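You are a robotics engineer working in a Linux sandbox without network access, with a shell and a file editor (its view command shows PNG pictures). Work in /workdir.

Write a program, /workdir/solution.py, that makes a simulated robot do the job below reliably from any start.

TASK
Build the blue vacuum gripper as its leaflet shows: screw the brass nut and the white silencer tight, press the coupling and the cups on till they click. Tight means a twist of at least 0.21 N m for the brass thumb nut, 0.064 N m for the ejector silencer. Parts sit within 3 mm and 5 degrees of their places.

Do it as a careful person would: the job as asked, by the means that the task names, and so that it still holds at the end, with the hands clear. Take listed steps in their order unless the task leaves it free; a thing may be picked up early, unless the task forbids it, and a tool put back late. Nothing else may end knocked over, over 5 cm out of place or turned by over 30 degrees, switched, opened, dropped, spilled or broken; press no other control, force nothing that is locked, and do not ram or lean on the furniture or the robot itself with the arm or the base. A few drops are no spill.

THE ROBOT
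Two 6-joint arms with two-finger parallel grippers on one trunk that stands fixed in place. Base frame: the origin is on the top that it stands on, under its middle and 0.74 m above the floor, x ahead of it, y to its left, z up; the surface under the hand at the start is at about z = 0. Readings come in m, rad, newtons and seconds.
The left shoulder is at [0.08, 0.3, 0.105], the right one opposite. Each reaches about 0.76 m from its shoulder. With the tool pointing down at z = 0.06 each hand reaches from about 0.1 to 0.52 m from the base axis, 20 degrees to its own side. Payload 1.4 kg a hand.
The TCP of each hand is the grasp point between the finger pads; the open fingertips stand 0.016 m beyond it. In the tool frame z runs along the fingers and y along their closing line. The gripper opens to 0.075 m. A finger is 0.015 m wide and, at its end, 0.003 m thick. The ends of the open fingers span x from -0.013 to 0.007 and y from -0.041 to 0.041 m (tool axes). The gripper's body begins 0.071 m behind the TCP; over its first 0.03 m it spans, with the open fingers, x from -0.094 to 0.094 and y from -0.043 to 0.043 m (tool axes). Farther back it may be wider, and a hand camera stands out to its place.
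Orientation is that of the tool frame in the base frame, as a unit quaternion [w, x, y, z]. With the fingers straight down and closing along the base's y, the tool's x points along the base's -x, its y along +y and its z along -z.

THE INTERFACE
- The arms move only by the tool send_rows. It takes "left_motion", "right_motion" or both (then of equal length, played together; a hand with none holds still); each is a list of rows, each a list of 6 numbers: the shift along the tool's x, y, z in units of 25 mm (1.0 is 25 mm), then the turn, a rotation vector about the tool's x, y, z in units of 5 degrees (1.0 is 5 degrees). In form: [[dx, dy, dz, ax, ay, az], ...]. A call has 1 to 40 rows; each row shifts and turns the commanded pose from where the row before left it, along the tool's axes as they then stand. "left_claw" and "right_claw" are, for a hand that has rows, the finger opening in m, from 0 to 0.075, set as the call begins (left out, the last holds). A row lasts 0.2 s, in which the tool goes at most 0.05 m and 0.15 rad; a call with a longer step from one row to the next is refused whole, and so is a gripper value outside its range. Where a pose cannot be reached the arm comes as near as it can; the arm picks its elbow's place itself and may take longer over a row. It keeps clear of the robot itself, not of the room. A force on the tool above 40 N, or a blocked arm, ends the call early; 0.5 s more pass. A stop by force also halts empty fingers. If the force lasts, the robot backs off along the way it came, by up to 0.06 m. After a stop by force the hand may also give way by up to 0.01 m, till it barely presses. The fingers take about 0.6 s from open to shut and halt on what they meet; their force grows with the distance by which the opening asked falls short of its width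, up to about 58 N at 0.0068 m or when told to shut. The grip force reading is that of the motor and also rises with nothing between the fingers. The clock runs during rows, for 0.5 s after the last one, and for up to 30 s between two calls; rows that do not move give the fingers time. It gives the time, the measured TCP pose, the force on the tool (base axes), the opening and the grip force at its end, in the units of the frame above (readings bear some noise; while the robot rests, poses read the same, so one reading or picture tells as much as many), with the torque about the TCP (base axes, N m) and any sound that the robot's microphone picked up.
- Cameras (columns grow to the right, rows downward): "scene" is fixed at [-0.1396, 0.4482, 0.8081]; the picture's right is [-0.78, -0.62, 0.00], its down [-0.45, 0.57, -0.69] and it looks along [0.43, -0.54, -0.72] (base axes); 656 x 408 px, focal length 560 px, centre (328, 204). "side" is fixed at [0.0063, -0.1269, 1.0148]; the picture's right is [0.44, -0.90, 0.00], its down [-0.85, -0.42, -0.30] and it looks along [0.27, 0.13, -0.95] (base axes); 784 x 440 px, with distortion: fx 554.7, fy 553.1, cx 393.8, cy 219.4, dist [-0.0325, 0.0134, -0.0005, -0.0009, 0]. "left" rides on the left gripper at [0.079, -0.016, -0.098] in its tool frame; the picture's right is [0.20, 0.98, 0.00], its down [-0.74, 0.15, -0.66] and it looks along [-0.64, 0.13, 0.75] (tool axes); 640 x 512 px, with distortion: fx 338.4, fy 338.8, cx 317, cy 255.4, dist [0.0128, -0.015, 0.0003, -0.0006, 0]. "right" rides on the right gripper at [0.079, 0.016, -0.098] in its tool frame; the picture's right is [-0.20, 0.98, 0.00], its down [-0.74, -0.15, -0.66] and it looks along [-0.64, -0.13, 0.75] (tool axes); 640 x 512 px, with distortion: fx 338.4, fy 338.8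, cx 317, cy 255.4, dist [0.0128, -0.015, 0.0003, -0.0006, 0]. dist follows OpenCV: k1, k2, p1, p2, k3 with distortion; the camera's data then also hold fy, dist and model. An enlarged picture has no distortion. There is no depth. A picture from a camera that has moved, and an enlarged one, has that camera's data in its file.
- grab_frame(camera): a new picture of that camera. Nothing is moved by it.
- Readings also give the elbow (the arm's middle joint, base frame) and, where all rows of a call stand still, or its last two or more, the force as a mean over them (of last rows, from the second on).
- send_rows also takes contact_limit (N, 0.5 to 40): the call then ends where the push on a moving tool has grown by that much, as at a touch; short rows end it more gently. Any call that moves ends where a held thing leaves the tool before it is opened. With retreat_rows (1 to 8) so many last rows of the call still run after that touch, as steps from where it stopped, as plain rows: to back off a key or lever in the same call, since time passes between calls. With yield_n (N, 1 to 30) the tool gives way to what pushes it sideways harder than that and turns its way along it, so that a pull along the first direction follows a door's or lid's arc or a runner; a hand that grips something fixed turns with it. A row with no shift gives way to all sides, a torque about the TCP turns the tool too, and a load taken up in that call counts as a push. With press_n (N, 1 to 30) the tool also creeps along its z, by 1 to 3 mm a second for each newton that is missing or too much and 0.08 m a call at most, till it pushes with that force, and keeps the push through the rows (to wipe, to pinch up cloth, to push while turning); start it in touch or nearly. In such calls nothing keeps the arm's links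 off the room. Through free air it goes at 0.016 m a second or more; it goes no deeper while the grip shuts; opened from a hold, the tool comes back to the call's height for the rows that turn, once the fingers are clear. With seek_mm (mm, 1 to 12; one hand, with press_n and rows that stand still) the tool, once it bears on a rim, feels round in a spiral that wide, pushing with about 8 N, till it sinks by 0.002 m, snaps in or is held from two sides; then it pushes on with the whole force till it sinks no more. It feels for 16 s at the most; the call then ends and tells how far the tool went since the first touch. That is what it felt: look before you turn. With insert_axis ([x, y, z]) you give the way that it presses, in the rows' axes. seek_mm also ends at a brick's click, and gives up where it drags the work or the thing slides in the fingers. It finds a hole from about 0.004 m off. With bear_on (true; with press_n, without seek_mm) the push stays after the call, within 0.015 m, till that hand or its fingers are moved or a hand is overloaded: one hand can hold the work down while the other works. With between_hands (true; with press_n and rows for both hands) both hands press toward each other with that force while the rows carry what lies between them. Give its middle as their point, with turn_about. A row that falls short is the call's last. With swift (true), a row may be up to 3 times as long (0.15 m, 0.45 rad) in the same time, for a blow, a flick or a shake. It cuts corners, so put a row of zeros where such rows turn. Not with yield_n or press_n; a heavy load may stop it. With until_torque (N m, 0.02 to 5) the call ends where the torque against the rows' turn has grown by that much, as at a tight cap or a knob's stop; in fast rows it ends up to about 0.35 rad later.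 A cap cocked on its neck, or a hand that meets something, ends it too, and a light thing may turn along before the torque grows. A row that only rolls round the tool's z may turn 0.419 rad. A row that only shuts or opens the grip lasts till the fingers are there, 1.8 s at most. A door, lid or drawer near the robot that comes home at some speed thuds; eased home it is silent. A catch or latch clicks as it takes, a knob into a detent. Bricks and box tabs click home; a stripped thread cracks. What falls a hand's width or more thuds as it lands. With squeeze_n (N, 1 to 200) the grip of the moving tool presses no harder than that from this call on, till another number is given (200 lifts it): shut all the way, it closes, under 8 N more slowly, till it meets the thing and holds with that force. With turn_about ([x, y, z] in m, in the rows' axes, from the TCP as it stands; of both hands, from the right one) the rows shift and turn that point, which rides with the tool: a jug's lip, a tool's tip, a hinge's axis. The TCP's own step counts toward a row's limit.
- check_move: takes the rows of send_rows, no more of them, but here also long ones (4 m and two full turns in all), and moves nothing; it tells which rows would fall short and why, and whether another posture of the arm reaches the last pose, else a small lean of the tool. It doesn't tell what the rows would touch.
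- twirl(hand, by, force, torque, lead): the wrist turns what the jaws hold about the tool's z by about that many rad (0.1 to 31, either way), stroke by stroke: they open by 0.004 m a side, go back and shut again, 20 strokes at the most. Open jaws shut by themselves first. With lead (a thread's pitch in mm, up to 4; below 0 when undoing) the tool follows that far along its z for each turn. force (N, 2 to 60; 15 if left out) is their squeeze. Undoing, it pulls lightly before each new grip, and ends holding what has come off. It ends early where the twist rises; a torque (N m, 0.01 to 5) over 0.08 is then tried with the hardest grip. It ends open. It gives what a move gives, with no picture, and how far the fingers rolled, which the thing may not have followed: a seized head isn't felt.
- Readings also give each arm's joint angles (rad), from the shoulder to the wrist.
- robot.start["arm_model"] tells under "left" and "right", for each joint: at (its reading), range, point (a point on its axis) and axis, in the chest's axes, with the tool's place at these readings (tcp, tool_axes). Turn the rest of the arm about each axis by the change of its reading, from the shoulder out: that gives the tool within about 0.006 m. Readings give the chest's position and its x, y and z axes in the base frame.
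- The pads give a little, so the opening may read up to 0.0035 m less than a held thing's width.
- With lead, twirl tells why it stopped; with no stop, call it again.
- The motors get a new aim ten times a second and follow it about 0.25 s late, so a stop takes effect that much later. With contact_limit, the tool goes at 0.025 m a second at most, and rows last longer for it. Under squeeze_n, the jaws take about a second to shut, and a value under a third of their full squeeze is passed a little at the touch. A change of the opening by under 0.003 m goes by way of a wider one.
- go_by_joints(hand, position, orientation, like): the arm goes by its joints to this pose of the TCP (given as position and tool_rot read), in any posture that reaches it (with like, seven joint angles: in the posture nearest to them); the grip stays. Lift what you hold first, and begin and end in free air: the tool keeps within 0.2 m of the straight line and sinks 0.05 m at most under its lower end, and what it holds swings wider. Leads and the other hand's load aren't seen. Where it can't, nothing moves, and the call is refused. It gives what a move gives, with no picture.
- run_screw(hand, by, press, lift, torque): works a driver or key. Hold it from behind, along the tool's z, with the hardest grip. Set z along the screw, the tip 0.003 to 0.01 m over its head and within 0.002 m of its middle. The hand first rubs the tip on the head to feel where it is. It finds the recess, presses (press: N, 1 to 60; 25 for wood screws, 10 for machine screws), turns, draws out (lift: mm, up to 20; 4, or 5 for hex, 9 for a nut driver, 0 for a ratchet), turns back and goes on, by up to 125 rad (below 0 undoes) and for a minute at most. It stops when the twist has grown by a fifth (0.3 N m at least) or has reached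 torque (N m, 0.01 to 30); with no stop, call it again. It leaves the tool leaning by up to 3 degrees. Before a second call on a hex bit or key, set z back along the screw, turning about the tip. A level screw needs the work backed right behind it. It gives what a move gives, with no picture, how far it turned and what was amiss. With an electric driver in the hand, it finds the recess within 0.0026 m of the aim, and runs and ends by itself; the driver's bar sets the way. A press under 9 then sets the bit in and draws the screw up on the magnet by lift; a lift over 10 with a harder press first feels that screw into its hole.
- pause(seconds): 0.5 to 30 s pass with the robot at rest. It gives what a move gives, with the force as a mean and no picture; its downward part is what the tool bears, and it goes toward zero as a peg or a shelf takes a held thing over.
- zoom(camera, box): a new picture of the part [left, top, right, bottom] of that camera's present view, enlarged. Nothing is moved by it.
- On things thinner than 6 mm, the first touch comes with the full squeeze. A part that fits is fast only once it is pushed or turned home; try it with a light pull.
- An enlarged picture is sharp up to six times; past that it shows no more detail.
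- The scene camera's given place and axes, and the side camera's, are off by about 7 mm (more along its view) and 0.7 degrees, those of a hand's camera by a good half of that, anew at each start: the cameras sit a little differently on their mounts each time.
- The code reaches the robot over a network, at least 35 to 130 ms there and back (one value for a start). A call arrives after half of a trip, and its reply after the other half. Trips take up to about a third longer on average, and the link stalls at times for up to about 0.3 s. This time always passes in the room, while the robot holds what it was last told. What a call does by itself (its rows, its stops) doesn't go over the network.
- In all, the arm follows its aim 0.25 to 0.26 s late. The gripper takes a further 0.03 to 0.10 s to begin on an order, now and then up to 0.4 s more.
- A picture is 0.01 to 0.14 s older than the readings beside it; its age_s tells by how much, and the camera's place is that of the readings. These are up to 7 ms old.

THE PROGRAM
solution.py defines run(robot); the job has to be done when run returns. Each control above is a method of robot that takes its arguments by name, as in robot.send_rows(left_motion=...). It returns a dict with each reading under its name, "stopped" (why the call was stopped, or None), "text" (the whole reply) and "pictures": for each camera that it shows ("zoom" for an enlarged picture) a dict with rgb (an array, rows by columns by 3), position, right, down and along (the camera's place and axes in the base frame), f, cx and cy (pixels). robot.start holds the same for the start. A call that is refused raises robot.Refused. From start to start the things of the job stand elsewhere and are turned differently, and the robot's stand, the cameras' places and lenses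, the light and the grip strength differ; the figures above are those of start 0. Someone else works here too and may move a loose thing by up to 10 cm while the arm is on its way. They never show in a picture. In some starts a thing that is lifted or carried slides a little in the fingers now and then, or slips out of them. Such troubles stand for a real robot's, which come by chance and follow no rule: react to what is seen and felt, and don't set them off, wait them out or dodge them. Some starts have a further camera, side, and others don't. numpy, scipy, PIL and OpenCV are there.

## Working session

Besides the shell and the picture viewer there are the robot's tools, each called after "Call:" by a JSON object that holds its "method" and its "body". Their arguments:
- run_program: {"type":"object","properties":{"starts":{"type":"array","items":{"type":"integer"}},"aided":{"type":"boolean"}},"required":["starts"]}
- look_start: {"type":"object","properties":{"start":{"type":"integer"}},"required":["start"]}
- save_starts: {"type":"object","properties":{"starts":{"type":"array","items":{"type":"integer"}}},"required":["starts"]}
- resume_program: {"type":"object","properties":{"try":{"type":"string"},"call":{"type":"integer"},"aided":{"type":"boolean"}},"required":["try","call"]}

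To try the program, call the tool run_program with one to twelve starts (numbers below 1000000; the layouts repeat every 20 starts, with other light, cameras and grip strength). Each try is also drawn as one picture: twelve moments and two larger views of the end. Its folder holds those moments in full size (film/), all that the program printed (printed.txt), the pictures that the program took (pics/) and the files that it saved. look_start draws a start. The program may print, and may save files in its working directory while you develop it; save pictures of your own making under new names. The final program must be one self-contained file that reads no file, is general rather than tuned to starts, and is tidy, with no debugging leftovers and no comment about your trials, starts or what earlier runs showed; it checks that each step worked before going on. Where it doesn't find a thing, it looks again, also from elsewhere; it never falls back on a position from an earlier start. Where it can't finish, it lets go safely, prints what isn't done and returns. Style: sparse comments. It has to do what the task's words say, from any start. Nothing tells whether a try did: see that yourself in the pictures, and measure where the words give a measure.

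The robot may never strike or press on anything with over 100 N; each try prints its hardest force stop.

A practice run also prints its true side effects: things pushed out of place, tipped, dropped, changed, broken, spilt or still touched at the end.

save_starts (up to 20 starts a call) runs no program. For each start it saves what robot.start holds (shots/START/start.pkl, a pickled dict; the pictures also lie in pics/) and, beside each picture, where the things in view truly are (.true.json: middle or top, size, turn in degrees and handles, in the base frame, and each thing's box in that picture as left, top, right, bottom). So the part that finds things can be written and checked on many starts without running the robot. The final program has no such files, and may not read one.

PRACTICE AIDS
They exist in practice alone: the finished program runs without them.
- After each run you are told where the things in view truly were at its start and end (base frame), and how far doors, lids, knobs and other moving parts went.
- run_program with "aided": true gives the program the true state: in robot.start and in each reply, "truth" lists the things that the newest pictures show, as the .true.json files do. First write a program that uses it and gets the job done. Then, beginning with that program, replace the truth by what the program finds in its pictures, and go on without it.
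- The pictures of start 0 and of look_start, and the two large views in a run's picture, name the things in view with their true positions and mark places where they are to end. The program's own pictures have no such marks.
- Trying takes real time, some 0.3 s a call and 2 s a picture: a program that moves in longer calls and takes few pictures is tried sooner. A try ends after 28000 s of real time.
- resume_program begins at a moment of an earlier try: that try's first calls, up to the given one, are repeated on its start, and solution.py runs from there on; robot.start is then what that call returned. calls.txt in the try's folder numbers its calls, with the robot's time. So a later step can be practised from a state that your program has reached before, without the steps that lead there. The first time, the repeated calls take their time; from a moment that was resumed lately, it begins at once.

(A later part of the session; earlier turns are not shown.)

```bash
cd /workdir && sed -n 40,100p dev/p3_arm.py && cat dev/p4_cell.py
```

```text
def both_fingers(points, opening):
    return [(points + SIDEWAYS * opening / 2) * [1, side, 1] for side in (1, -1)]


def reachable(q):
    return np.isfinite(q).all(-1)


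class Arm:
    """One arm. Joint angles are as read; poses are true ones, by way of the calibration."""

    def __init__(self, robot, side):
        self.robot, self.side = robot, side
        self.inward = 1 if side == 'right' else -1
        model, chest = robot.start['arm_model'][side], np.array(robot.start['chest position'])
        self.rest, self.limits = np.array(model['at'])[JOINTS], np.array(model['range'])[JOINTS]
        self.points, self.axes = np.array(model['point'])[JOINTS] + chest, unit(np.array(model['axis'])[JOINTS])
        self.rest_tool = frame(model['tcp'] + chest, squared(model['tool_axes']))
        self.spans = np.diff(np.r_[self.points, [self.rest_tool[:3, 3]]], axis=0)[..., None]
        self.lens = View(robot.start['pictures'][side])
        self.given_mount = inverse(read_pose(robot.start, side)) @ self.lens.pose
        self.errors, self.seat, self.seat_weight = np.zeros(18), np.zeros(6), np.zeros((6, 6))
        self.seated, self.sightings = False, []
        self.drag = np.zeros(6)  # which way friction holds each joint back, -1 to 1
        self.heard = ''
        self.read(robot.start)
        self.aim = self.motor
        self.held = None  # a Thing, in the tool frame

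    # -- geometry

    def chain(self, q):
        """The tool's pose, and each joint's point and axis."""
        turns = rot(self.axes * (q - self.rest)[..., None])
        for k in range(1, 6):
            turns[..., k, :, :] = turns[..., k - 1, :, :] @ turns[..., k, :, :]
        spans = (turns @ self.spans)[..., 0]
        ends = self.points[0] + np.cumsum(spans, -2)
        tool = frame(ends[..., 5, :], turns[..., 5, :, :] @ self.rest_tool[:3, :3])
        return tool, ends - spans, (turns @ self.axes[..., None])[..., 0]

    def invert(self, pose, q=None):
        """The angles for a pose; NaN where there are none."""
        if q is None:
            wrist = apply(pose, [-0.044, 0, -0.17]) - self.points[0]
            bearing = np.arctan2(wrist[..., 1], wrist[..., 0])
            roll = (bearing - np.arctan2(pose[..., 1, 1], pose[..., 0, 1]) + 1.5 * np.pi) % (2 * np.pi) - np.pi
            q = np.stack(np.broadcast_arrays(bearing * self.inward, 0.2, 1.6, 1.2, np.pi / 2, roll * self.inward), -1)
        for _ in range(16):
            tool, points, axes = self.chain(q)
            miss = difference(pose, tool)
            found = np.abs(miss).max(-1) < 2e-5
            if found.all():
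                break
            slope = np.concatenate([cross(axes, tool[..., None, :3, 3] - points), axes], -1)
            step = np.linalg.solve(slope @ slope.swapaxes(-1, -2) + 1e-7 * np.eye(6), slope @ miss[..., None])[..., 0]
            q = q + step / np.maximum(1, 2 * np.abs(step).max(-1, keepdims=True))
        return np.where(found[..., None], q, np.nan)

    def bend(self, q, errors):
        tool, points, axes = self.chain(q)


# ---------------------------------------------------------------- the bench

class Leaflet:
    """The card behind the body. It counts as standing at every place that the mat has not been seen at."""
    FOOTS, RIGHTS = grid(np.arange(148, 205, 4), np.arange(-343, -87, 5))
    WIDTH = 420

    def __init__(self):
        marks = [(7, y, -44) for y in np.linspace(10, self.WIDTH - 10, 20)]
        marks += [(x, y, -44) for x in (15, 50, 90) for step in (7, 15, 25) for y in (step, self.WIDTH - step)]
        self.marks = (np.array(marks) + np.c_[self.FOOTS, self.RIGHTS, 0 * self.FOOTS][:, None]) * MM
        self.against = np.zeros(len(self.marks))

    def thing(self):
        likely = self.against < self.against.min() + 3
        rights = self.RIGHTS[likely]
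        return leaflet(self.FOOTS[likely].min() - 5, rights.min() - 5, rights.max() + self.WIDTH + 5)

    def observe(self, view, body, mat):
        points = apply(body, self.marks)
        self.against += (view.lookup(mat, points) & (norm(points - view.eye) < 0.42)).sum(1)


class Bench:
    """What is known of the bench, and the ways of the arms over it."""

    def __init__(self, robot):
        self.arms = [Arm(robot, side) for side in ('right', 'left')]
        self.body = None
        self.fitted = []  # parts on the body, in its frame
        self.started = None  # a part that is on its mate, but not yet known to be home
        self.loose = []
        self.leaflet = Leaflet()
        self.places = self.doubt = None  # places on the mat, and how much each still needs a look
        self.outlooks, self.visited = {}, []

    def assembly(self):
        return placed(BODY + STAND + self.fitted + ([self.started] if self.started else []), self.body)

    def fixtures(self):
        if self.body is None:
            return [POLE, BACK]
        return [POLE, BACK] + self.assembly() + placed(NEIGHBOURS + [self.leaflet.thing()], self.body)

    def other(self, arm):
        return self.arms[arm is self.arms[0]]

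    def obstacles(self, arm, but=None):
        """What is in this arm's way while the other one is parked."""
        other = self.other(arm)
        return self.fixtures() + [thing for thing in self.loose if thing is not but] + other.bulk(self.parking(other))

    # -- moving about

    def parking(self, arm):
        return np.array([-0.2 if self.body is None else -0.9, -0.41, 1.86, 1.44, np.pi / 2, 0])

    def raised(self, arm, q):
        """Joint angles over q, with the hand leaning outward as far as the wrist needs it."""
        tool = arm.tool(q)
        outward = cross(unit((tool[:3, 3] - arm.points[0]) * [1, 1, 0]), UP)
        rise, tilt = grid([0.02, 0.045, 0.075, 0.11], np.array([0, 5, 10, 16, 24, 34]) * DEG)
        options = arm.joints_for(nudged(tool, np.c_[np.outer(rise, UP), np.outer(tilt, outward)]), q)
        return [row[reachable(row)][0] for row in options.reshape(4, -1, 6) if reachable(row).any()]

    def route(self, arm, goal, opening):
        """Corners of a short free way to the goal, if possible higher than any loose part can stand."""
        things = self.fixtures() + self.loose + self.other(arm).bulk()
        ends = np.array([arm.q, goal])
        room, places = arm.gaps(ends, things, opening, arm.held), arm.tool(ends)[:, :3, 3]
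        slack, known = room - 0.2 * np.abs(room) - 1 * MM, {}

        def free(a, b, margin):
            key = a.tobytes() + b.tobytes()
            if key not in known:
                path = arm.sweep(a, b, 0.012)
                far = norm(arm.tool(path)[:, None, :3, 3] - places)
                known[key] = arm.gaps(path, things, opening, arm.held), (slack + 0.2 * far).min(1)
            gaps, need = known[key]
            return (gaps > np.minimum(need, margin)).all()

        def length(way):
            corners = arm.tool(np.array(way))[:, :3, 3]
            return len(way) + norm(np.diff(corners, axis=0)).sum() + 0.3 * (corners[1:-1, 2] < 0.07).sum()

        starts, goals = ([q] + self.raised(arm, q) for q in ends)
        folded = [np.r_[q[0], self.parking(arm)[1:5], q[5]] for q in ends]
        ways = [[ends[0], a, b, goal] for a in starts for b in goals]
        ways += [[ends[0], a, *middle, b, goal] for a in starts for b in goals
                 for middle in (folded[:1], folded[1:], [np.mean(folded, axis=0)], folded)]
        ways.sort(key=length)
        for margin in np.array([12, 7, 3]) * MM:
            for way in ways:
                legs = [(a, b) for a, b in zip(way, way[1:]) if (a != b).any()]
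                if all(free(a, b, margin) for a, b in sorted(legs, key=lambda leg: norm(leg[0] - leg[1]))):
                    return [b for _, b in legs]
        raise Trouble(f'no free way for the {arm.side} arm')

    def go(self, arm, goal, opening=None):
        if not reachable(goal):
            raise Trouble(f'the {arm.side} arm cannot reach the place')
        way = self.route(arm, goal, max(arm.width, opening or 0))
        note('travel', arm.side, len(way), arm.tool(goal)[:3, 3], level=1)  #D
        for corner in way:
            arm.follow(arm.sweep(arm.q, corner, 0.025 if arm.held else 0.036), opening, wait=1)

    def park(self, arm):
        if np.abs(self.parking(arm) - arm.q).max() > 0.1:
            self.go(arm, self.parking(arm))

    def travel(self, arm, goal, opening=None):
        self.park(self.other(arm))
        self.go(arm, goal, opening)

    # -- finding the body

    def sight_body(self, arm, view, others, wide=False):
        """Fits the body in a hand camera's picture and adds that to the arm's sightings."""
        things = placed(BODY, self.body)
        others = others + arm.fingers() + placed(self.fitted, self.body)
        fit = fit_pose([view], things, others, 5 * MM, (5 * MM, 1.5 * DEG), 2.5 * MM)
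        if wide and fit.support < 0.75:
            fit = max(fit, search_pose(view, things, others), key=lambda fit: fit.support)
        fit = fit_pose([view], placed(BODY, fit.pose), others, 0, (5 * MM, 2 * DEG), 1 * MM)
        show(view, 'body', placed(BODY, fit.pose), others, f'{fit.support:.2f} {fit.count}')  #D
        note('body', arm.side, round(fit.support, 2), fit.count, difference(fit.pose, self.body) * 1e3)  #D
        if fit.support < 0.55 or fit.count < (60 if wide else 40) or not wide and lean(fit.pose) > 1.4 * DEG:
            return None
        spread = 2 * np.linalg.inv(fit.information + np.eye(6)) + np.diag([0.4 * MM] * 3 + [2e-3] * 3) ** 2
        arm.sightings.append((view.q, inverse(view.pose) @ fit.pose, np.linalg.cholesky(np.linalg.inv(spread)).T))
        return fit.pose

    def guess_body(self, view):
        """The pose of the biggest blue top that is about as long as the body."""
        _, labels = cv2.connectedComponents(view.colours()['blue'].astype(np.uint8))
        best, pose = 0, None
        for k in np.flatnonzero(np.bincount(labels.ravel())[1:] > 500) + 1:
            points = view.on_level(np.argwhere(labels == k)[:, ::-1], BODY_TOP - 3 * MM)[:, :2]
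            middle, size, angle = cv2.minAreaRect(points.astype(np.float32))
            if 0.16 < max(size) < 0.27 and 0.05 < min(size) < 0.13 and len(points) > best:
                yaw = (angle + 90 * (size[0] > size[1]) + 90) % 180 - 90
                best, pose = len(points), frame([*middle, BODY_TOP]) @ spun(yaw * DEG)
        return pose

    def find_body(self):
        arm = self.arms[0]
        for reach, bearing, yaw, tilt in ((0.17, 30, 40, 15), (0.17, 55, 65, 15), (0.2, 10, 15, 15), (0.24, 40, 40, 25),
                                          (0.2, 55, 40, 5), (0.2, 20, 60, 5), (0.28, 55, 70, 25)):
            place = arm.points[0] * [1, 1, 0] + rot(UP * bearing * DEG) @ [reach, 0, 0.17]
            self.go(arm, arm.joints_for(hand_pose(place, yaw * DEG, tilt * DEG)))
            view = arm.look()
            show(view, 'find')  #D
            arm.seated = arm.seated or arm.find_seat()
            self.body = self.guess_body(view)
            if self.body is not None:
                seen = self.sight_body(arm, arm.look(self.body[:3, 3], 0.22), [], wide=True)
                if seen is not None:
                    self.body = arm.calibrate(frame([*seen[:2, 3], BODY_TOP]), free=True)
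                    return
            self.body = None
        raise Trouble('the blue body was not found')

    def calibrate(self, arm):
        """Views the body from three postures that differ as much as they can."""
        q, cameras = self.viewpoints(arm)
        marks = apply(self.body, BODY[0].shape.corners[:4])
        worth = []
        for arm.lens.pose in cameras:
            pixels = arm.lens.pixel(marks)
            shown = arm.lens.shows(pixels, 25) & (pixels[:, 1] < 235) & (arm.lens.depth(marks) > 0.05)
            way = arm.lens.eye - self.body[:3, 3]
            worth.append(shown.mean() ** 2 * unit(way)[2] / max(norm(way), 0.2))
        worth = np.array(worth)
        for _ in range(8):
            if len(arm.sightings) >= 3 and arm.seated:
                break
            novelty = np.min([norm(q - seen[0]) for seen in arm.sightings] + [np.ones(len(q))], axis=0)
            best = np.argmax(worth * novelty)
            worth[norm(q - q[best]) < 0.2] = 0
            try:
                self.travel(arm, q[best])
            except Trouble:
                continue
            arm.seated = arm.seated or arm.find_seat()
            if self.sight_body(arm, arm.look(self.body[:3, 3], 0.2), [], wide=True) is not None:
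                first = arm is self.arms[0]
                self.body = arm.calibrate(frame([*self.body[:2, 3], BODY_TOP]) if first else self.body, free=first)
                self.observe(arm)
        note('calibrated', arm.side, arm.errors * 1e3, difference(self.body, frame()) * 1e3)  #D
        if len(arm.sightings) < 2 or not arm.seated:
            raise Trouble(f'the {arm.side} hand could not be calibrated on the body')

    # -- finding the parts

    def viewpoints(self, arm):
        """Free postures high over the mat, and where the camera is in each."""
        if arm not in self.outlooks:
            reach, bearing, yaw, tilt, height = grid([0.16, 0.24, 0.32, 0.4], np.arange(-45, 106, 15) * arm.inward,
                                                     np.arange(-90, 91, 30), [0, 0.3], [0.145, 0.2])
            places = arm.points[0] * [1, 1, 0] + (rot(np.outer(bearing * DEG, UP))[..., 0].T * reach).T
            q = arm.joints_for(hand_pose(places + np.outer(height, UP), (bearing + yaw) * DEG, tilt), margin=0.06)
            q = q[reachable(q)]
            self.outlooks[arm] = q[arm.gaps(q, self.obstacles(arm), WIDEST) > 25 * MM]
        return self.outlooks[arm], arm.camera(self.outlooks[arm])

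    def room(self, points, things):
        """How far each place on the mat is from the fixtures and those things."""
        things = things + self.fixtures() + [arm.foot()[0] for arm in self.arms]
        return clearance(points[:, None] + np.outer([0, 0.02], UP), np.zeros(1), things, -1, 0.1)

    def lay_out_mat(self):
        x, y = grid(np.arange(-0.36, 0.25, 0.02), np.arange(TAPES[0] - 0.01, TAPES[1] + 0.02, 0.02))
        points = apply(self.body, np.c_[x, y, np.full(len(x), 0.012 - BODY_TOP)])
        far = x > 0.14
        keep = ((self.room(points, []) > 0) | far) & (points[:, 0] > -0.02)
        self.places, self.doubt = points[keep], np.where(far, 0.3, 1)[keep]

    def masks(self, arm, view, colours):
        """Which pixels nothing known stands in front of, and which of them show the mat."""
        own = arm.bulk()[:-1] + ([arm.held.at(arm.tool() @ arm.held.pose)] if arm.held else [])
        free = ~view.cover(own + self.other(arm).bulk() + [POLE] + self.assembly(), 5)
        self.leaflet.observe(view, self.body, colours['mat'] & free)
        points = view.on_level(np.moveaxis(np.indices(view.size[::-1])[::-1], 0, -1), 0)
        ahead, across, _ = np.moveaxis(apply(inverse(self.body), points), -1, 0)
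        ground = free & ~view.cover(self.fixtures(), 5) & (norm(points - view.eye) < 0.6) & (points[..., 0] > -0.06)
        ground &= (across > TAPES[0] - 0.08) & (across < TAPES[1] + 0.08) & (ahead < 0.32)
        for tape in TAPES:
            near = colours['brass'] & ground & (np.abs(across - tape) < 0.02)
            if near.any() and np.ptp(points[near][:, 0]) > 0.07:
                colours['brass'] &= np.abs(across - np.median(across[near])) > 7.5 * MM
        return free, ground

    def observe(self, arm):
        """Updates the loose parts from a whole picture."""
        view = arm.look()
        colours = view.colours()
        free, ground = self.masks(arm, view, colours)
        others = arm.fingers() + self.assembly()

        def confirmed(thing):
            """Whether the thing's edges are where they should be; a flat thing is moved onto them."""
            flat = thing.name in FLAT
            spread = (5 * MM, 5 * MM, 1 * MM, 0.3 * DEG, 0.3 * DEG, 8 * DEG if flat else 1e-4)
            fit = fit_pose([view], [thing], others, (8 if flat else 4) * MM, spread, (5 if flat else 1.5) * MM)
            if flat and fit.support > 0.65 and fit.count > 55:
                thing.pose = fit.pose
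            return fit.support > 0.65 and fit.count > 30

        for old in self.loose:
            if old.name in FLAT and view.lookup(free, old.middle) and confirmed(old):
                free &= ~view.cover([old], 4)
        found = [thing for thing in spot(view, colours, free, ground) if norm(thing.middle - view.eye) < 0.5]
        for old in list(self.loose):
            twin = next((new for new in found if norm(new.middle - old.middle) < 22 * MM), None)
            if twin is None:
                inner = (apply(old.pose, old.shape.corners) + 3 * old.middle) / 4
                if view.lookup(colours['mat'] & free, inner).mean() > 0.7 and not confirmed(old):
                    self.loose.remove(old)
            elif twin.name == old.name:
                if twin.score > old.score * (0.6 if norm(twin.middle - old.middle) > 12 * MM else 1):
                    old.pose, old.score = twin.pose, twin.score
                found.remove(twin)
            elif twin.score > old.score and not confirmed(old):
                self.loose.remove(old)
            else:
                found.remove(twin)
        for thing in found:
            flats = [old for old in self.loose if old.name in FLAT]
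            if self.room(np.array([[*thing.middle[:2], 0.008]]), flats)[0] > 2 * MM:
                thing.score *= 1.3 if confirmed(thing) else 1
                self.loose.append(thing)
        self.doubt[view.lookup(ground, self.places, 8) & view.lookup(free, self.places + 0.02 * UP, 8)
                   & (norm(self.places - view.eye) < 0.45)] = 0
        show(view, 'observe', self.loose, free=ground)  #D
        note('observe', arm.side, round(self.doubt.sum()), [f'{t.name[:3]}{lean(t.pose) / DEG:.0f}' for t in self.loose])  #D

    def in_view(self, arm):
        """The places on the mat that the arm's lens should show past the fingers and the body."""
        pixels, way = arm.lens.pixel(self.places), arm.lens.eye - self.places
        beside = (pixels[:, 1] < 185) | (pixels[:, 1] < 330) & (np.abs(pixels[:, 0] - 320 + 45 * arm.inward) > 210)
        over = apply(inverse(self.body), self.places + way * 0.025 / way[:, 2:])
        return arm.lens.shows(pixels, 25) & beside & (norm(way) < 0.42) & (BODY[0].shape.gap(over) > 0.012)

    def survey(self, enough, least):
        """Looks over the doubtful places until enough() holds or no view is worth that much."""
        for _ in range(16):
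            if enough():
                break
            options = []
            for arm in self.arms:
                for q, arm.lens.pose in zip(*self.viewpoints(arm)):
                    shown = self.in_view(arm)
                    again = sum(arm is other and norm(q - seen) < 0.4 for other, seen in self.visited)
                    options.append((self.doubt @ shown / (1 + 0.1 * norm(q - arm.q) + 2 * again), arm, q, shown))
            worth, arm, q, shown = max(options, key=lambda option: option[0])
            if worth < least:
                break
            self.visited.append((arm, q))
            try:
                self.travel(arm, q, WIDEST)
            except Trouble:
                continue
            self.doubt[shown] *= 0.3
            self.observe(arm)
        return enough()

    def suspect(self, point, reach):
        """Calls for new looks around a point."""
        self.doubt = np.maximum(self.doubt, 3 / (1 + (norm(self.places - point) / reach) ** 4))

    def start(self):
        for arm in self.arms:
            arm.move(hand_pose(arm.tool()[:3, 3] * [0.65, 1, 0] + 0.14 * UP, 0.0), step=0.036, opening=WIDEST)
            self.park(arm)
        self.find_body()
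        self.lay_out_mat()
        for arm in self.arms:
            self.calibrate(arm)
```

```bash
cd /workdir && sed -n 1,330p dev/p5_job.py
```

```text
# ---------------------------------------------------------------- the parts

class Kind:
    """How a part is handled; lengths are given in mm, angles in degrees."""

    def __init__(self, seats, grip, width, entry, caught, tilt=32, topple=20, clicks=False, twist=0.0, rough=1,
                 wobble=0.5):
        self.seats = frame(np.array(seats) * MM)  # where its foot ends up on the body
        self.grip, self.width = grip * MM, width * MM  # the height on it where the pads close, and its width there
        self.opening = min(self.width + 14 * MM, WIDEST)
        self.entry = entry * MM  # how far over its seat it first meets its mate
        self.caught = caught * MM  # lower than this, it has found its way in
        self.tilt = tilt * DEG  # how far the hand may lean at the seat
        self.topple = topple * DEG  # how far it may lean when let go on the mat
        self.clicks, self.twist = clicks, twist
        self.rough = rough * MM  # how closely its edges can be fitted
        self.wobble = wobble * DEG  # how far it may lean toward a pad
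        self.hold = frame(PAD) @ spun(np.pi, SIDEWAYS) @ frame(-UP * self.grip)  # in an upright hand


PART = {
    'stem': Kind([(x, y, -12) for x, y in SOCKETS], 30, 12, 12, 8.5, tilt=70, topple=5),
    'plate': Kind([(0, 0, 5)], 8.5, 56, 30, 15, topple=0),
    'nut': Kind([(0, 0, 14)], 12, 29.4, 11, 10, tilt=4, twist=0.21, rough=2.5),
    'silencer': Kind([(0, -PORT_Y, 3)], 19, 17.2, 8, 6.2, tilt=4, twist=0.064),
    'coupling': Kind([(0, PORT_Y, 3)], 13, 17, 10, 8.9, clicks=True),
    'cup': Kind([(x, y, 27) for x, y in SOCKETS], 19, 26, 8, 5, clicks=True, wobble=3),
}
HOVER = 7 * MM
LEAD = 1.25 * MM / (2 * np.pi)
TILTS = np.array([0, 10, 20, -10, 30, -20, 37, -30, -37, -43, 43]) * DEG
PECKS = np.array([(0, 0), (0, 0), (1.2, 0), (-1.2, 0), (0, 1.2), (0, -1.2), (2.4, 0), (-2.4, 0)]) * MM


def centred(name, hold):
    """The pose in the hand that the closing pads leave a part in."""
    if name == 'plate':
        turn = swing(hold[:3, 0], SIDEWAYS * np.sign(hold[1, 0])) @ hold[:3, :3]
    else:
        axis = unit(hold[:3, 2] * [1, 0, 1])
        turn = np.c_[cross(SIDEWAYS, axis), SIDEWAYS, axis]
    return frame(apply(hold, UP * PART[name].grip) * [1, 0, 1], turn) @ frame(-UP * PART[name].grip)


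def on_mat(name, poses, place):
    """The poses shifted so that the part touches the mat with its middle over the place."""
    middle, low = apply(poses, SHAPES[name].centre), apply(poses, SHAPES[name].corners)[..., 2].min(-1)
    return shifted(poses, (place - middle) * [1, 1, 0] - np.multiply.outer(low, UP))


@dataclass
class Plan:
    cost: float
    arm: Arm
    grasp: np.ndarray
    rise: float
    opening: float
    hold: np.ndarray
    release: np.ndarray = None  # where the part is let go on the mat, if it can't go straight to a seat
    rest: np.ndarray = None  # and how it then lies


class Planner(Bench):
    """Chooses arms, grips and ways of setting parts down."""

    def __init__(self, robot):
        super().__init__(robot)
        self.setbacks = 0
        self.barred = []  # plans whose grip the arm could not get to
        self.dice = np.random.default_rng(0)

    def rate(self, arm, tools, rise, opening, but=None):
        """The cost of working at each tool pose, coming from that far above; setbacks shuffle the costs."""
        cost = np.full(len(tools), np.inf)
        q = arm.joints_for(shifted(tools[:, None], np.outer([0, 0.5, 1], UP) * rise), margin=0.04)
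        ok = np.flatnonzero(reachable(q).all(1))
        if len(ok):
            gap = arm.gaps(q[ok], self.obstacles(arm, but), opening).min(1)
            spare = np.minimum(q[ok] - arm.limits[:, 0], arm.limits[:, 1] - q[ok]).min((1, 2))
            cost[ok] = np.where(gap > 1.5 * MM, 12 * MM / gap.clip(MM, 14 * MM) + 0.15 * q[ok, 0, 5] ** 2
                                + 0.1 / spare.clip(0.04, 0.2), np.inf)
        return cost + (np.pi - lean(tools)) / (20 * DEG) + self.dice.uniform(0, self.setbacks, len(tools))

    def grips(self, thing, yaws, opening):
        """For each tilt, arm and row of yaws, the best way of taking a part."""
        point = apply(thing.pose, UP * PART[thing.name].grip)
        ground = max(apply(thing.pose, thing.shape.corners)[:, 2].min(), 0)
        for tilt in TILTS:
            tools = hand_pose(point, yaws, tilt) @ frame(-PAD)
            tips = apply(tools[0, 0], finger_section(0))[:, 2].min()
            tools = shifted(tools, UP * max(ground + 1.5 * MM - tips, 0))
            rise = thing.top + 10 * MM - tips
            for arm in self.arms:
                costs = self.rate(arm, np.concatenate(tools), rise, opening, thing).reshape(yaws.shape)
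                costs += 3 * max(norm(point - arm.points[0]) - 0.3, 0)
                for plan in self.barred:
                    costs[(norm(difference(tools, plan.grasp) * np.repeat([15, 1], 3)) < 0.4) & (arm is plan.arm)] = np.inf
                for cost, tool in zip(costs.min(1), tools[range(len(tools)), costs.argmin(1)]):
                    if np.isfinite(cost):
                        yield Plan(cost, arm, tool, rise, opening, centred(thing.name, inverse(tool) @ thing.pose))

    def grasps(self, thing):
        """The ways of taking a part, upright hands first. If it lies hemmed in, the closing pads have to turn it."""
        opening = PART[thing.name].opening
        if thing.name == 'plate':
            return self.grips(thing, heading(thing.pose) + np.array([[-90], [90]]) * DEG, opening)
        if attitude(thing.pose) != 1:
            return self.grips(thing, np.arange(-180, 180, 15)[None] * DEG, opening)
        along = np.arctan2(*thing.pose[1::-1, 2]) + np.array([[0], [np.pi]])
        return (list(self.grips(thing, along, opening))
                or self.grips(thing, along + np.array([-45, -30, 30, 45]) * DEG, opening + 20 * MM))

    def free_seats(self, name):
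        taken = [thing.pose for thing in self.fitted if thing.name == name]
        return [seat for seat in PART[name].seats if all(flat_distance(seat, pose) > 10 * MM for pose in taken)]

    def stroke(self, arm, name, hold):
        """The cost and the spins of the longest free clockwise turn of a part on its thread."""
        kind, spins = PART[name], -np.arange(0, 720, 8) * DEG
        tools = self.body @ kind.seats[0] @ spun(spins[:45]) @ inverse(hold)
        cost = np.tile(self.rate(arm, tools, kind.entry + HOVER, kind.opening), 2)
        options = [(cost[k:k + count].mean() + 40 / count, spins[k:k + count])
                   for k in range(45) for count in range(9, 27, 2)]
        return min(options, key=lambda option: option[0])

    def placing(self, arm, name, hold, seats=None):
        """The cost of fitting a part that is held so, and its pose on the body for that."""
        kind = PART[name]
        if np.pi - lean(hold) > kind.tilt:
            return np.inf, None
        if kind.twist:
            cost, spins = self.stroke(arm, name, hold)
            return cost, kind.seats[0] @ spun(spins[0])
        spins = spun(np.arange(0, 360, 180 if name == 'plate' else 15) * DEG)
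        seats = np.concatenate([seat @ spins for seat in seats or self.free_seats(name)])
        cost = self.rate(arm, self.body @ seats @ inverse(hold), kind.entry + HOVER, kind.width + 8 * MM)
        return cost.min(), seats[cost.argmin()]

    def direct(self, thing):
        """The best plan that takes a part straight to a seat, or None."""
        best = None
        for plan in self.grasps(thing):
            if best is not None and best.cost < 3.5 + (np.pi - lean(plan.grasp)) / (10 * DEG):
                break
            plan.cost += self.placing(plan.arm, thing.name, plan.hold)[0]
            if plan.cost < (np.inf if best is None else best.cost):
                best = plan
        return best

    def spots(self, thing, near):
        """Free places on the mat for a part, well apart, the nearest first."""
        need, chosen = thing.shape.reach + 20 * MM, []
        free = self.room(self.places, [other for other in self.loose if other is not thing]) > need
        places = self.places[free]
        unsure = (norm(places[:, None] - self.places) < need) @ self.doubt.clip(0, 1)
        for place in places[np.argsort(norm(places - near) + 0.05 * unsure)]:
            if all(norm(place - other) > 0.055 for other in chosen):
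                chosen.append(place)
        return chosen[:14]

    def landings(self, thing, plan, place, wanted):
        """The ways of setting a part down at a place in one of the wanted attitudes, the cheapest first."""
        kind = PART[thing.name]
        leans = np.unique(lean(RESTS[thing.name]).round(3))
        rests, slack, yaws = grid(np.unique(np.r_[leans, -leans]), np.unique(np.linspace(-1, 1, 5) * kind.topple),
                                  np.arange(0, 360, 15) * DEG)
        release, rest = (on_mat(thing.name, spun(yaws) @ spun(a, SIDEWAYS), place) for a in (rests + slack, rests))
        tools = release @ inverse(plan.hold)
        ok = np.flatnonzero(np.isin(attitude(rest), wanted) & (lean(tools) > 125 * DEG))
        if not len(ok):
            return []
        cost = self.rate(plan.arm, tools[ok], 15 * MM, kind.width + 9 * MM, thing) + np.abs(slack[ok]) / (5 * DEG)
        return [replace(plan, cost=plan.cost + cost[k], release=release[ok[k]], rest=rest[ok[k]])
                for k in np.argsort(cost) if np.isfinite(cost[k])]

    def relays(self, thing, wanted):
        """For each free spot, the ways of moving a part there, the cheapest first."""
        plans = list(self.grasps(thing))
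        if wanted == attitude(thing.pose):
            plans = sorted(plans, key=lambda plan: plan.cost)[:3]
        for place in self.spots(thing, self.body[:3, 3] - [0.11, 0, 0]) if plans else []:
            yield sorted((way for plan in plans for way in self.landings(thing, plan, place, wanted)),
                         key=lambda way: way.cost)

    def righting(self, thing):
        """A plan that brings a fallen part a quarter turn nearer to upright, or None."""
        if attitude(thing.pose):
            return next((ways[0] for ways in self.relays(thing, attitude(thing.pose) - 1) if ways), None)

    def shifting(self, thing):
        """A plan that moves a part to where more can be done with it, or None."""
        index, tries = self.loose.index(thing), 0
        try:
            for ways in self.relays(thing, attitude(thing.pose)):
                for way in ways[:24:4] if attitude(thing.pose) == 1 else ways[:1]:
                    moved = self.loose[index] = thing.at(way.rest)
                    if self.direct(moved) or self.righting(moved):
                        return way
                    self.loose[index], tries = thing, tries + 1
                if tries > 16:
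                    return None
        finally:
            self.loose[index] = thing

    def choose(self, name):
        """The next part of that kind to take, and the plan for it."""
        things = [thing for thing in self.loose if thing.name == name]
        things.sort(key=lambda thing: (attitude(thing.pose), flat_distance(thing.pose, self.body)))
        for method in (self.direct, self.righting, self.shifting):
            for thing in things:
                plan = method(thing)
                if plan is not None:
                    note('PLAN', name, method.__name__, thing.middle, plan.arm.side, round(plan.cost, 1), 'tilt', round(180 - lean(plan.grasp) / DEG), None if plan.rest is None else plan.rest[:3, 3])  #D
                    return thing, plan
        for thing in things:
            self.loose.remove(thing)
            self.suspect(thing.middle, 0.04)
        raise Trouble(f'no hand can take the {name}')


# ---------------------------------------------------------------- the job

class Job(Planner):

    # -- taking a part

    def refine(self, arm, thing):
        """Fits a resting part in an enlarged picture; false if it isn't there."""
        view = arm.look(thing.middle, 2 * thing.shape.reach + 0.025)
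        others = arm.fingers() + [other for other in self.fixtures() + self.loose if other is not thing]
        round_, rough = thing.name != 'plate' and attitude(thing.pose) != 1, PART[thing.name].rough
        spread = (5 * MM, 5 * MM, 2 * MM, 0.7 * DEG, 0.7 * DEG, 1e-4 if round_ else 8 * DEG)
        centre, fits = frame(thing.shape.centre), []
        for turn in (0, np.pi) if thing.name != 'plate' else (0,):
            guess = thing.at(thing.pose @ centre @ spun(turn, SIDEWAYS) @ inverse(centre))
            fit = fit_pose([view], [guess], others, 7 * MM, spread, max(rough, (1.5 if round_ else 3) * MM))
            fits.append(fit_pose([view], [thing.at(fit.pose)], others, 0, spread, rough))
        fit = fits[-1] if fits[-1].support > fits[0].support + 0.1 else fits[0]
        show(view, 'part', [thing.at(fit.pose)], others, f'{fit.support:.2f}')  #D
        note('part', thing.name, [round(f.support, 2) for f in fits], fit.count, fit.pose[:3, 3], difference(fit.pose, thing.pose) * 1e3)  #D
        if fit.support > 0.5:
            thing.pose, thing.score = fit.pose, 4.0
        return fit.support > 0.5

    def pick(self, thing, plan):
        arm, before = plan.arm, thing.pose
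        self.barred.append(plan)
        self.travel(arm, arm.joints_for(shifted(plan.grasp, UP * plan.rise)), plan.opening)
        self.barred.pop()
        found = self.refine(arm, thing)
        thing.score = 4.0 * found
        self.observe(arm)
        if not found and not (thing in self.loose and thing.score and self.refine(arm, thing)):
            self.loose = [other for other in self.loose if other is not thing]
            self.suspect(thing.middle, 0.1)
            raise Trouble(f'the {thing.name} is not where it was seen')
        grasp = thing.pose @ inverse(before) @ plan.grasp
        if norm(difference(grasp, plan.grasp)[3:]) > 15 * DEG or not np.isfinite(
                self.rate(arm, grasp[None], plan.rise, plan.opening - 2 * MM, thing)[0]):
            raise Trouble(f'the {thing.name} needs another grip')
        self.barred.append(plan)
        arm.settle(shifted(grasp, UP * plan.rise), 3 * MM, 1)
        arm.move(shifted(grasp, UP * 2 * MM))
        arm.settle(grasp, 1.5 * MM)
        self.barred.pop()
        note('in tool', difference(inverse(arm.tool()) @ thing.pose, inverse(grasp) @ thing.pose) * 1e3)  #D
        arm.shut(28)
        arm.held = thing.at(centred(thing.name, inverse(arm.tool()) @ thing.pose))
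        self.loose = [other for other in self.loose if other is not thing]
        if not self.holds(arm):
            arm.open(plan.opening)
            self.suspect(thing.middle, 0.06)
            arm.lift(plan.rise)
            raise Trouble(f'the fingers missed the {thing.name}')
        arm.lift(0.02)
        self.see_held(arm, arm.look(apply(arm.tool(), arm.held.middle), 2 * thing.shape.reach + 0.02))

    def holds(self, arm):
        return arm.held is not None and -8 * MM < arm.width - PART[arm.held.name].width < 2.5 * MM

    def see_held(self, arm, view):
        """Fits the held part in a picture, in the tool frame; it may have slid or turned between the pads."""
        if not self.holds(arm):
            raise Trouble(f'the {arm.held.name} slipped out')
        world, view.pose = view.pose, inverse(arm.tool()) @ view.pose
        kind, fingers = PART[arm.held.name], arm.fingers(frame())
        rough = max(kind.rough, 1.2 * MM)
        spread = (1.5 * MM, 0.15 * MM + kind.wobble * kind.grip, 1.5 * MM, kind.wobble, 3 * DEG, kind.wobble)
        fits = [fit_pose([view], [arm.held], fingers, 0, spread, rough)]
        if fits[0].support < 0.55:
            step = 0.8 * MM * view.scale(arm.held.middle)
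            signal = cv2.GaussianBlur(view.signal, (0, 0), 0.6 * step)
            slides = zip(*grid(np.arange(-4, 5, 2) * MM, np.arange(-4, 11, 2) * MM, np.arange(-24, 25, 8) * DEG))
            guesses = [arm.held.at(frame(PAD + [x, 0, z]) @ spun(turn, SIDEWAYS) @ frame(-PAD) @ arm.held.pose)
                       for x, z, turn in slides]
            for guess in sorted(guesses, key=lambda guess: -edge_worth(view, signal, guess, fingers, step))[:4]:
                guess = guess.at(fit_pose([view], [guess], fingers, 0, spread, 2.5 * MM).pose)
                fits.append(fit_pose([view], [guess], fingers, 0, spread, rough))
        fit = max(fits, key=lambda fit: fit.support + 0.1 * (fit is fits[0]))
        show(view, 'held', [arm.held.at(fit.pose)], fingers, f'{fit.support:.2f}')  #D
        note('held', arm.held.name, [round(f.support, 2) for f in fits], fit.count, fit.pose[:3, 3], difference(fit.pose, arm.held.pose) * 1e3, 'axis', fit.pose[:2, 2] * 1e3)  #D
        view.pose = world
        if fit.support > 0.4:
            arm.held = arm.held.at(fit.pose)

    # -- setting a part down

    def release(self, arm, rise=0.03):
        arm.ease([arm.tool()] * 4, (1.5, 0.5), touching=True)
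        arm.open(max(arm.width, PART[arm.held.name].width) + 10 * MM)
        arm.lift(rise)

    def set_down(self, arm, plan):
        self.travel(arm, arm.joints_for(shifted(plan.release @ inverse(arm.held.pose), UP * 15 * MM)))
        self.see_held(arm, arm.look(apply(arm.tool(), arm.held.middle), 2 * arm.held.shape.reach + 0.02))
        thing, goal = arm.held.at(plan.rest), plan.release @ inverse(arm.held.pose)
        arm.ease(steps(arm.tool(), goal, 7) + [goal] * 4, (1.8, 0.6), np.linspace(0, 1.5, 11), touching=True)
        thing.pose, thing.score = shifted(thing.pose, self.miss(arm, goal) * [1, 1, 0]), 0.5
        self.loose.append(thing)
        self.release(arm, thing.top + 5 * MM)

    def put_away(self, arm):
        """Sets the held part down at the nearest free spot, upright if possible."""
        plan = Plan(0, arm, None, 0, 0, arm.held.pose)
        for wanted in (0, (1, 2)):
            for place in self.spots(arm.held, arm.tool()[:3, 3]):
                ways = self.landings(arm.held, plan, place, wanted)
                if ways:
```

```bash
cd /workdir && sed -n 331,630p dev/p5_job.py
```

```text
                    return self.set_down(arm, ways[0])
        raise Trouble(f'there is no place for the {arm.held.name}')

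    def let_go(self, arm):
        """The last resort: lowers the held part onto whatever is under it."""
        if arm.held:
            q = arm.joints_for(shifted(arm.tool(), np.outer(np.arange(0, -0.3, -3 * MM), UP)), arm.q, margin=0.003)
            gaps = arm.gaps(np.nan_to_num(q), self.obstacles(arm), arm.width, arm.held)
            count = np.argmin(np.r_[reachable(q) & (gaps > min(gaps[0], 3 * MM) - MM), False])
            arm.follow(q[max(count - 1, 0) % 3:max(count, 1):3], touching=True)
            self.release(arm)

    # -- fitting a part

    def miss(self, arm, goal):
        """Where the held part's foot is, from where that tool pose would put it."""
        return apply(arm.tool() - goal, arm.held.pose[:3, 3])

    def sight_seat(self, arm, seat):
        """Looks at the held part and the body together; gives the tool pose that seats the part."""
        name = arm.held.name
        view = arm.look() if name == 'plate' else arm.look(apply(self.body @ seat, UP * PART[name].entry), 0.115)
        self.see_held(arm, view)
        target = self.body @ seat
        if self.sight_body(arm, view, [arm.held.at(arm.tool() @ arm.held.pose)]) is not None:
            arm.calibrate(self.body)
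            seen = arm.camera() @ arm.sightings[-1][1] @ seat
            note('seen-nominal', (seen - target)[:3, 3])  #D
            target = shifted(target, (seen - target)[:3, 3] / 2)
        note('align', name, difference(arm.tool() @ arm.held.pose, target) * 1e3)  #D
        return target @ inverse(arm.held.pose)

    def engage(self, arm, goal, pecks):
        """Sets the held part down lightly, here and there around its mate, until it sinks in."""
        kind = PART[arm.held.name]
        level, ahead = kind.entry, unit(cross(goal[:3, 1], UP))
        for a, b in pecks:
            offset = a * ahead + b * cross(UP, ahead)
            for _ in range(4):
                over, under = (shifted(goal, offset + UP * z) for z in (level + 3 * MM, max(level - 9 * MM, 0)))
                arm.ease(steps(arm.tool(), over, 2) + [over] * 2 + steps(over, under, 6) + [under] * 2, (2.0, 0.9),
                         touching=True)
                miss = self.miss(arm, goal)
                note('peck', arm.held.name, offset, 'miss', miss, 'F', arm.force * 1.0, arm.heard)  #D
                if miss[2] < kind.caught and norm(miss[:2]) < 2.5 * MM:
                    return True
                if miss[2] > level - 4 * MM:
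                    break
                level = miss[2]
            arm.correct(0.6 * (miss - offset) * [1, 1, 0])
        return False

    def press(self, arm, goal):
        """Pushes the part that has found its way in, harder and harder, until it is home."""
        kind = PART[arm.held.name]
        count = int(max(self.miss(arm, goal)[2], 0) / (3 * MM)) + 1
        path = steps(arm.tool(), goal, count) + [goal] * 3
        for force in (6, 11, 15, 19, 24, 29) if kind.clicks else (3, 6, 9):
            arm.ease(path, (1.6, 0.7), np.linspace(force - 3, force, len(path)), touching=True)
            path, miss = [goal] * 4, self.miss(arm, goal)
            note('press', force, miss, 'F', arm.force * 1.0, arm.heard)  #D
            if miss[2] < 2 * MM and (not kind.clicks or 'snap' in arm.heard or 'click' in arm.heard):
                return True
            if norm(miss[:2]) > 3 * MM or force > 10 and miss[2] > kind.caught - 1.8 * MM:
                return False
        return False

    def seat_of(self, thing):
        return frame([*thing.pose[:2, 3], PART[thing.name].seats[0, 2, 3]], thing.pose[:3, :3])

    def height(self):
        return self.started.pose[2, 3] - self.seat_of(self.started)[2, 3]

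    def set_height(self, height):
        self.started.pose = shifted(self.seat_of(self.started), UP * max(height, 0))

    def inspect(self, arm):
        """Looks how high the started part stands over its seat; gives how sure that is."""
        thing, kind = self.started, PART[self.started.name]
        view = arm.look(apply(self.body, thing.middle), 0.16 if thing.name == 'plate' else 0.11)
        seen = self.sight_body(arm, view, placed([thing], self.body))
        if seen is not None:
            arm.calibrate(self.body)
        spread, fits = (0.6 * MM, 0.6 * MM, 5 * MM, 1.5 * DEG, 1.5 * DEG, DEG), []
        for body in (self.body,) if seen is None else (seen, self.body):
            others = arm.fingers() + placed(BODY[:1] + self.fitted, body)
            for rise in np.array([0, 2, -2, 4.5]) * MM:
                guess = thing.at(body @ shifted(thing.pose, UP * rise))
                fit = fit_pose([view], [guess], others, 0, spread, max(kind.rough, 1.5 * MM))
                fits.append((fit.support + 0.1 * (rise == 0), fit, (inverse(body @ self.seat_of(thing)) @ fit.pose)[2, 3]))
            if fits[0][1].support > 0.65:
                break
        _, fit, height = max(fits, key=lambda result: result[0])
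        show(view, 'fitted', [thing.at(fit.pose)], others, f'{fit.support:.2f}')  #D
        note('INSPECT', thing.name, np.array([f[1].support for f in fits]), fit.count, 'height', height * 1e3, 'was', self.height() * 1e3)  #D
        if fit.support > 0.45:
            self.set_height(height)
        return fit.support

    def verify(self, arm):
        """Makes sure that the started part is still on its mate."""
        thing, support = self.started, self.inspect(arm)
        if support < 0.45:
            arm.lift(0.012, opening=WIDEST, wait=2)
            support = max(support, self.inspect(arm))
        if support < 0.3:
            self.started = None
            self.suspect(self.body[:3, 3], 0.15)
            raise Trouble(f'the {thing.name} did not stay in its place')
        if self.height() > PART[thing.name].caught + 1.5 * MM:
            self.abandon(f'the {thing.name} has not gone in')

    def abandon(self, reason):
        """Counts the started part as loose again."""
        self.loose += placed([self.started], self.body)
        self.started = None
        raise Trouble(reason)

    def accept(self):
        if self.height() > 2.5 * MM:
            raise Trouble(f'the {self.started.name} is not home')
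        self.set_height(0)
        self.fitted.append(self.started)
        self.started, self.setbacks, self.barred = None, 0, []

    def fit(self, arm):
        name, kind = arm.held.name, PART[arm.held.name]
        cost, seat = self.placing(arm, name, arm.held.pose)
        if not np.isfinite(cost):
            raise Trouble(f'the {name} cannot be fitted as it is held')
        over = shifted(self.body @ seat @ inverse(arm.held.pose), UP * (kind.entry + HOVER))
        self.travel(arm, arm.joints_for(over))
        goal, arm.heard = self.sight_seat(arm, seat), ''
        for pecks in (PECKS[:4], PECKS, PECKS[::-1]):
            over = shifted(goal, UP * (kind.entry + 4 * MM))
            arm.ease(steps(arm.tool(), over, 4) + [over] * 5)
            goal = self.sight_seat(arm, seat)
            if self.engage(arm, goal, pecks) and (kind.twist or self.press(arm, goal)):
                self.started = arm.held.at(shifted(seat, UP * max(self.miss(arm, goal)[2], 0)))
                return self.finish(arm)
        arm.lift(kind.entry + HOVER)
        raise Trouble(f'the {name} would not go into its place')

    def finish(self, arm):
        if PART[self.started.name].twist:
            self.screw(arm)
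            arm.lift(0.03)
        else:
            self.release(arm)
        self.verify(arm)
        self.accept()

    def resume(self):
        """Takes hold of the started part anew and brings it home."""
        thing, kind = self.started, PART[self.started.name]
        options = [(*self.placing(arm, thing.name, kind.hold, [self.seat_of(thing)]), arm) for arm in self.arms]
        cost, seat, arm = min(options, key=lambda option: option[0])
        if not np.isfinite(cost):
            raise Trouble(f'no hand can get at the {thing.name}')
        thing.pose, goal = shifted(seat, UP * self.height()), self.body @ seat @ inverse(kind.hold)
        self.travel(arm, arm.joints_for(shifted(goal, UP * (kind.entry + HOVER))), kind.opening)
        self.verify(arm)
        arm.move(shifted(goal, UP * self.height()), opening=kind.opening)
        arm.settle(shifted(goal, UP * self.height()), 1.5 * MM)
        arm.held = thing.at(kind.hold)
        if not kind.twist:
            arm.shut(28)
            if not self.holds(arm) or not self.press(arm, goal):
                raise Trouble(f'the {thing.name} would not go home')
        self.finish(arm)

    # -- screwing

    def turn(self, arm, hold, spins, pitch=0.0, **options):
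        """Turns the hand about the started part, sinking with it by that much for each rad."""
        heights = np.maximum(self.height() + (spins - spins[0]) * pitch, 0)
        seats = self.seat_of(self.started) @ frame(np.outer(heights, UP)) @ spun(spins)
        self.set_height(heights[-1])
        arm.follow(arm.path(self.body @ seats[1:] @ inverse(hold), near=False), wait=1, **options)

    def wind(self, arm, spins, push, need):
        """Makes one stroke, in short steps near the seat; true once the twist has twice been what is needed."""
        done, firm, least = 0, 0, 4
        while done < len(spins) - 1 and firm < 2:
            count = max(int((self.height() - 1.5 * MM) / LEAD / -spins[1]), least)
            self.turn(arm, arm.held.pose, spins[done:done + count + 1], LEAD, push=push, touching=True)
            done, firm = done + count, firm + (arm.twist() > need)
            least = 1 if arm.twist() > need else 2 if arm.twist() > 0.4 * need + 0.03 else 4
            note('wind', done, 'h', self.height() * 1e3, 'twist', arm.twist(), 'of', need, 'M', arm.moment * 1e3, 'F', arm.force * 10, 'e', (arm.aim - arm.motor) * 1e3, 'w', arm.width * 1e3, arm.reply[arm.side + '_finger_force'], arm.heard)  #D
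            if not self.holds(arm):
                return False
        return firm == 2

    def screw(self, arm):
        """Screws the started part down, with a grip that slips at a twist well over the one it needs."""
        name, kind = self.started.name, PART[self.started.name]
        spins = -np.arange(25) * 8 * DEG
        tools = self.body @ self.seat_of(self.started) @ spun(spins) @ inverse(arm.held.pose)
        free = np.isfinite(self.rate(arm, tools, kind.entry, kind.opening))
        spins = spins[:max(np.argmin(np.r_[free, False]) - 1, 0) // 2 * 2 + 1]
        if len(spins) < 7:
            raise Trouble(f'there is no room to turn the {name}')
        note('span', spins[-1] / DEG, 'height', self.height() * 1e3)  #D
        squeeze, margin, start = 7.5 * kind.twist / kind.width, 1.6, self.height()
        for stroke in range(int(1.5 * kind.entry / LEAD / -spins[-1])):
            arm.shut(squeeze)
            if not self.holds(arm):
                raise Trouble(f'the fingers missed the {name}')
            seated, tight = self.height() < 0.1 * MM, False
            try:
                tight = self.wind(arm, spins, 2.0 * (self.height() > start - 1.5 * MM), margin * kind.twist + 0.02)
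            except Trouble as trouble:
                note('SLIP', trouble)  #D
                if 'left the tool' not in str(trouble):
                    raise
            arm.open(kind.opening)
            if tight:
                return
            if seated:
                squeeze, margin = min(1.2 * squeeze, 2 * 7.5 * kind.twist / kind.width), max(margin - 0.1, 1.15)
            here = np.argmin(norm(difference(tools[:len(spins)], arm.tool())[:, 3:]))
            self.turn(arm, kind.hold, np.r_[spins[here], spins[:here:2][::-1], 0], swift=True)
            if stroke % 2 == 0 or self.height() < 1.5 * MM:
                self.inspect(arm)
            if -spins[-1] * stroke * LEAD > 2.5 * MM and self.height() > max(start - 1 * MM, 3 * MM):
                self.abandon(f'the thread of the {name} does not take')
            arm.held = self.started.at(kind.hold)
        raise Trouble(f'the {name} would not come tight')

    # -- the whole

    def missing(self, name):
        return len(self.free_seats(name)) - sum(thing.name == name for thing in self.loose)

    def advance(self, name):
        """Fits one part of that kind, or moves it to where it can be fitted from."""
        mark(self, name)  #D
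        if self.started:
            return self.resume()
        if not self.survey(lambda: self.missing(name) <= 0, 0.3) and self.missing(name) == len(self.free_seats(name)):
            self.doubt[:], self.setbacks = 1, self.setbacks + 1
            raise Trouble(f'the {name} was not found')
        thing, plan = self.choose(name)
        self.pick(thing, plan)
        if plan.release is None:
            self.fit(plan.arm)
        else:
            self.set_down(plan.arm, plan)

    def recover(self):
        """Leaves both hands empty."""
        for arm in self.arms:
            if self.started and arm.held:
                self.release(arm)
            elif self.holds(arm):
                self.put_away(arm)
            elif arm.held is not None:
                self.suspect(arm.tool()[:3, 3] * [1, 1, 0], 0.1)
                arm.open(PART[arm.held.name].opening)

    def complete(self, name):
        reason = 'it was moved about in vain'
        for _ in range(10 + 4 * len(PART[name].seats)):
            try:
                self.recover()
                self.advance(name)
            except Trouble as trouble:
                note('TROUBLE', trouble)  #D
                reason, self.setbacks = trouble, self.setbacks + 0.5
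            if not self.free_seats(name):
                return
            if self.setbacks > 4:
                break
        raise Trouble(reason)

    def build(self):
        self.start()
        self.survey(lambda: all(self.missing(name) <= 0 for name in PART), 2.0)
        for name in PART:
            self.complete(name)

    def leave(self):
        last = [partial(step, arm) for step in (self.let_go, self.park) for arm in self.arms]
        for step in [self.recover] * 2 + last:
            try:
                step()
            except Trouble as trouble:
                print(f'While clearing up: {trouble}.')


def run(robot):
    job = Job(robot)
    try:
        job.build()
    except Trouble as trouble:
        print(f'Stopped: {trouble}.')
    job.leave()
    left = [f'{len(job.free_seats(name))} x {name}' for name in PART if job.free_seats(name)]
    print('Not fitted: ' + ', '.join(left) + '.' if left else 'The gripper is built.')
```

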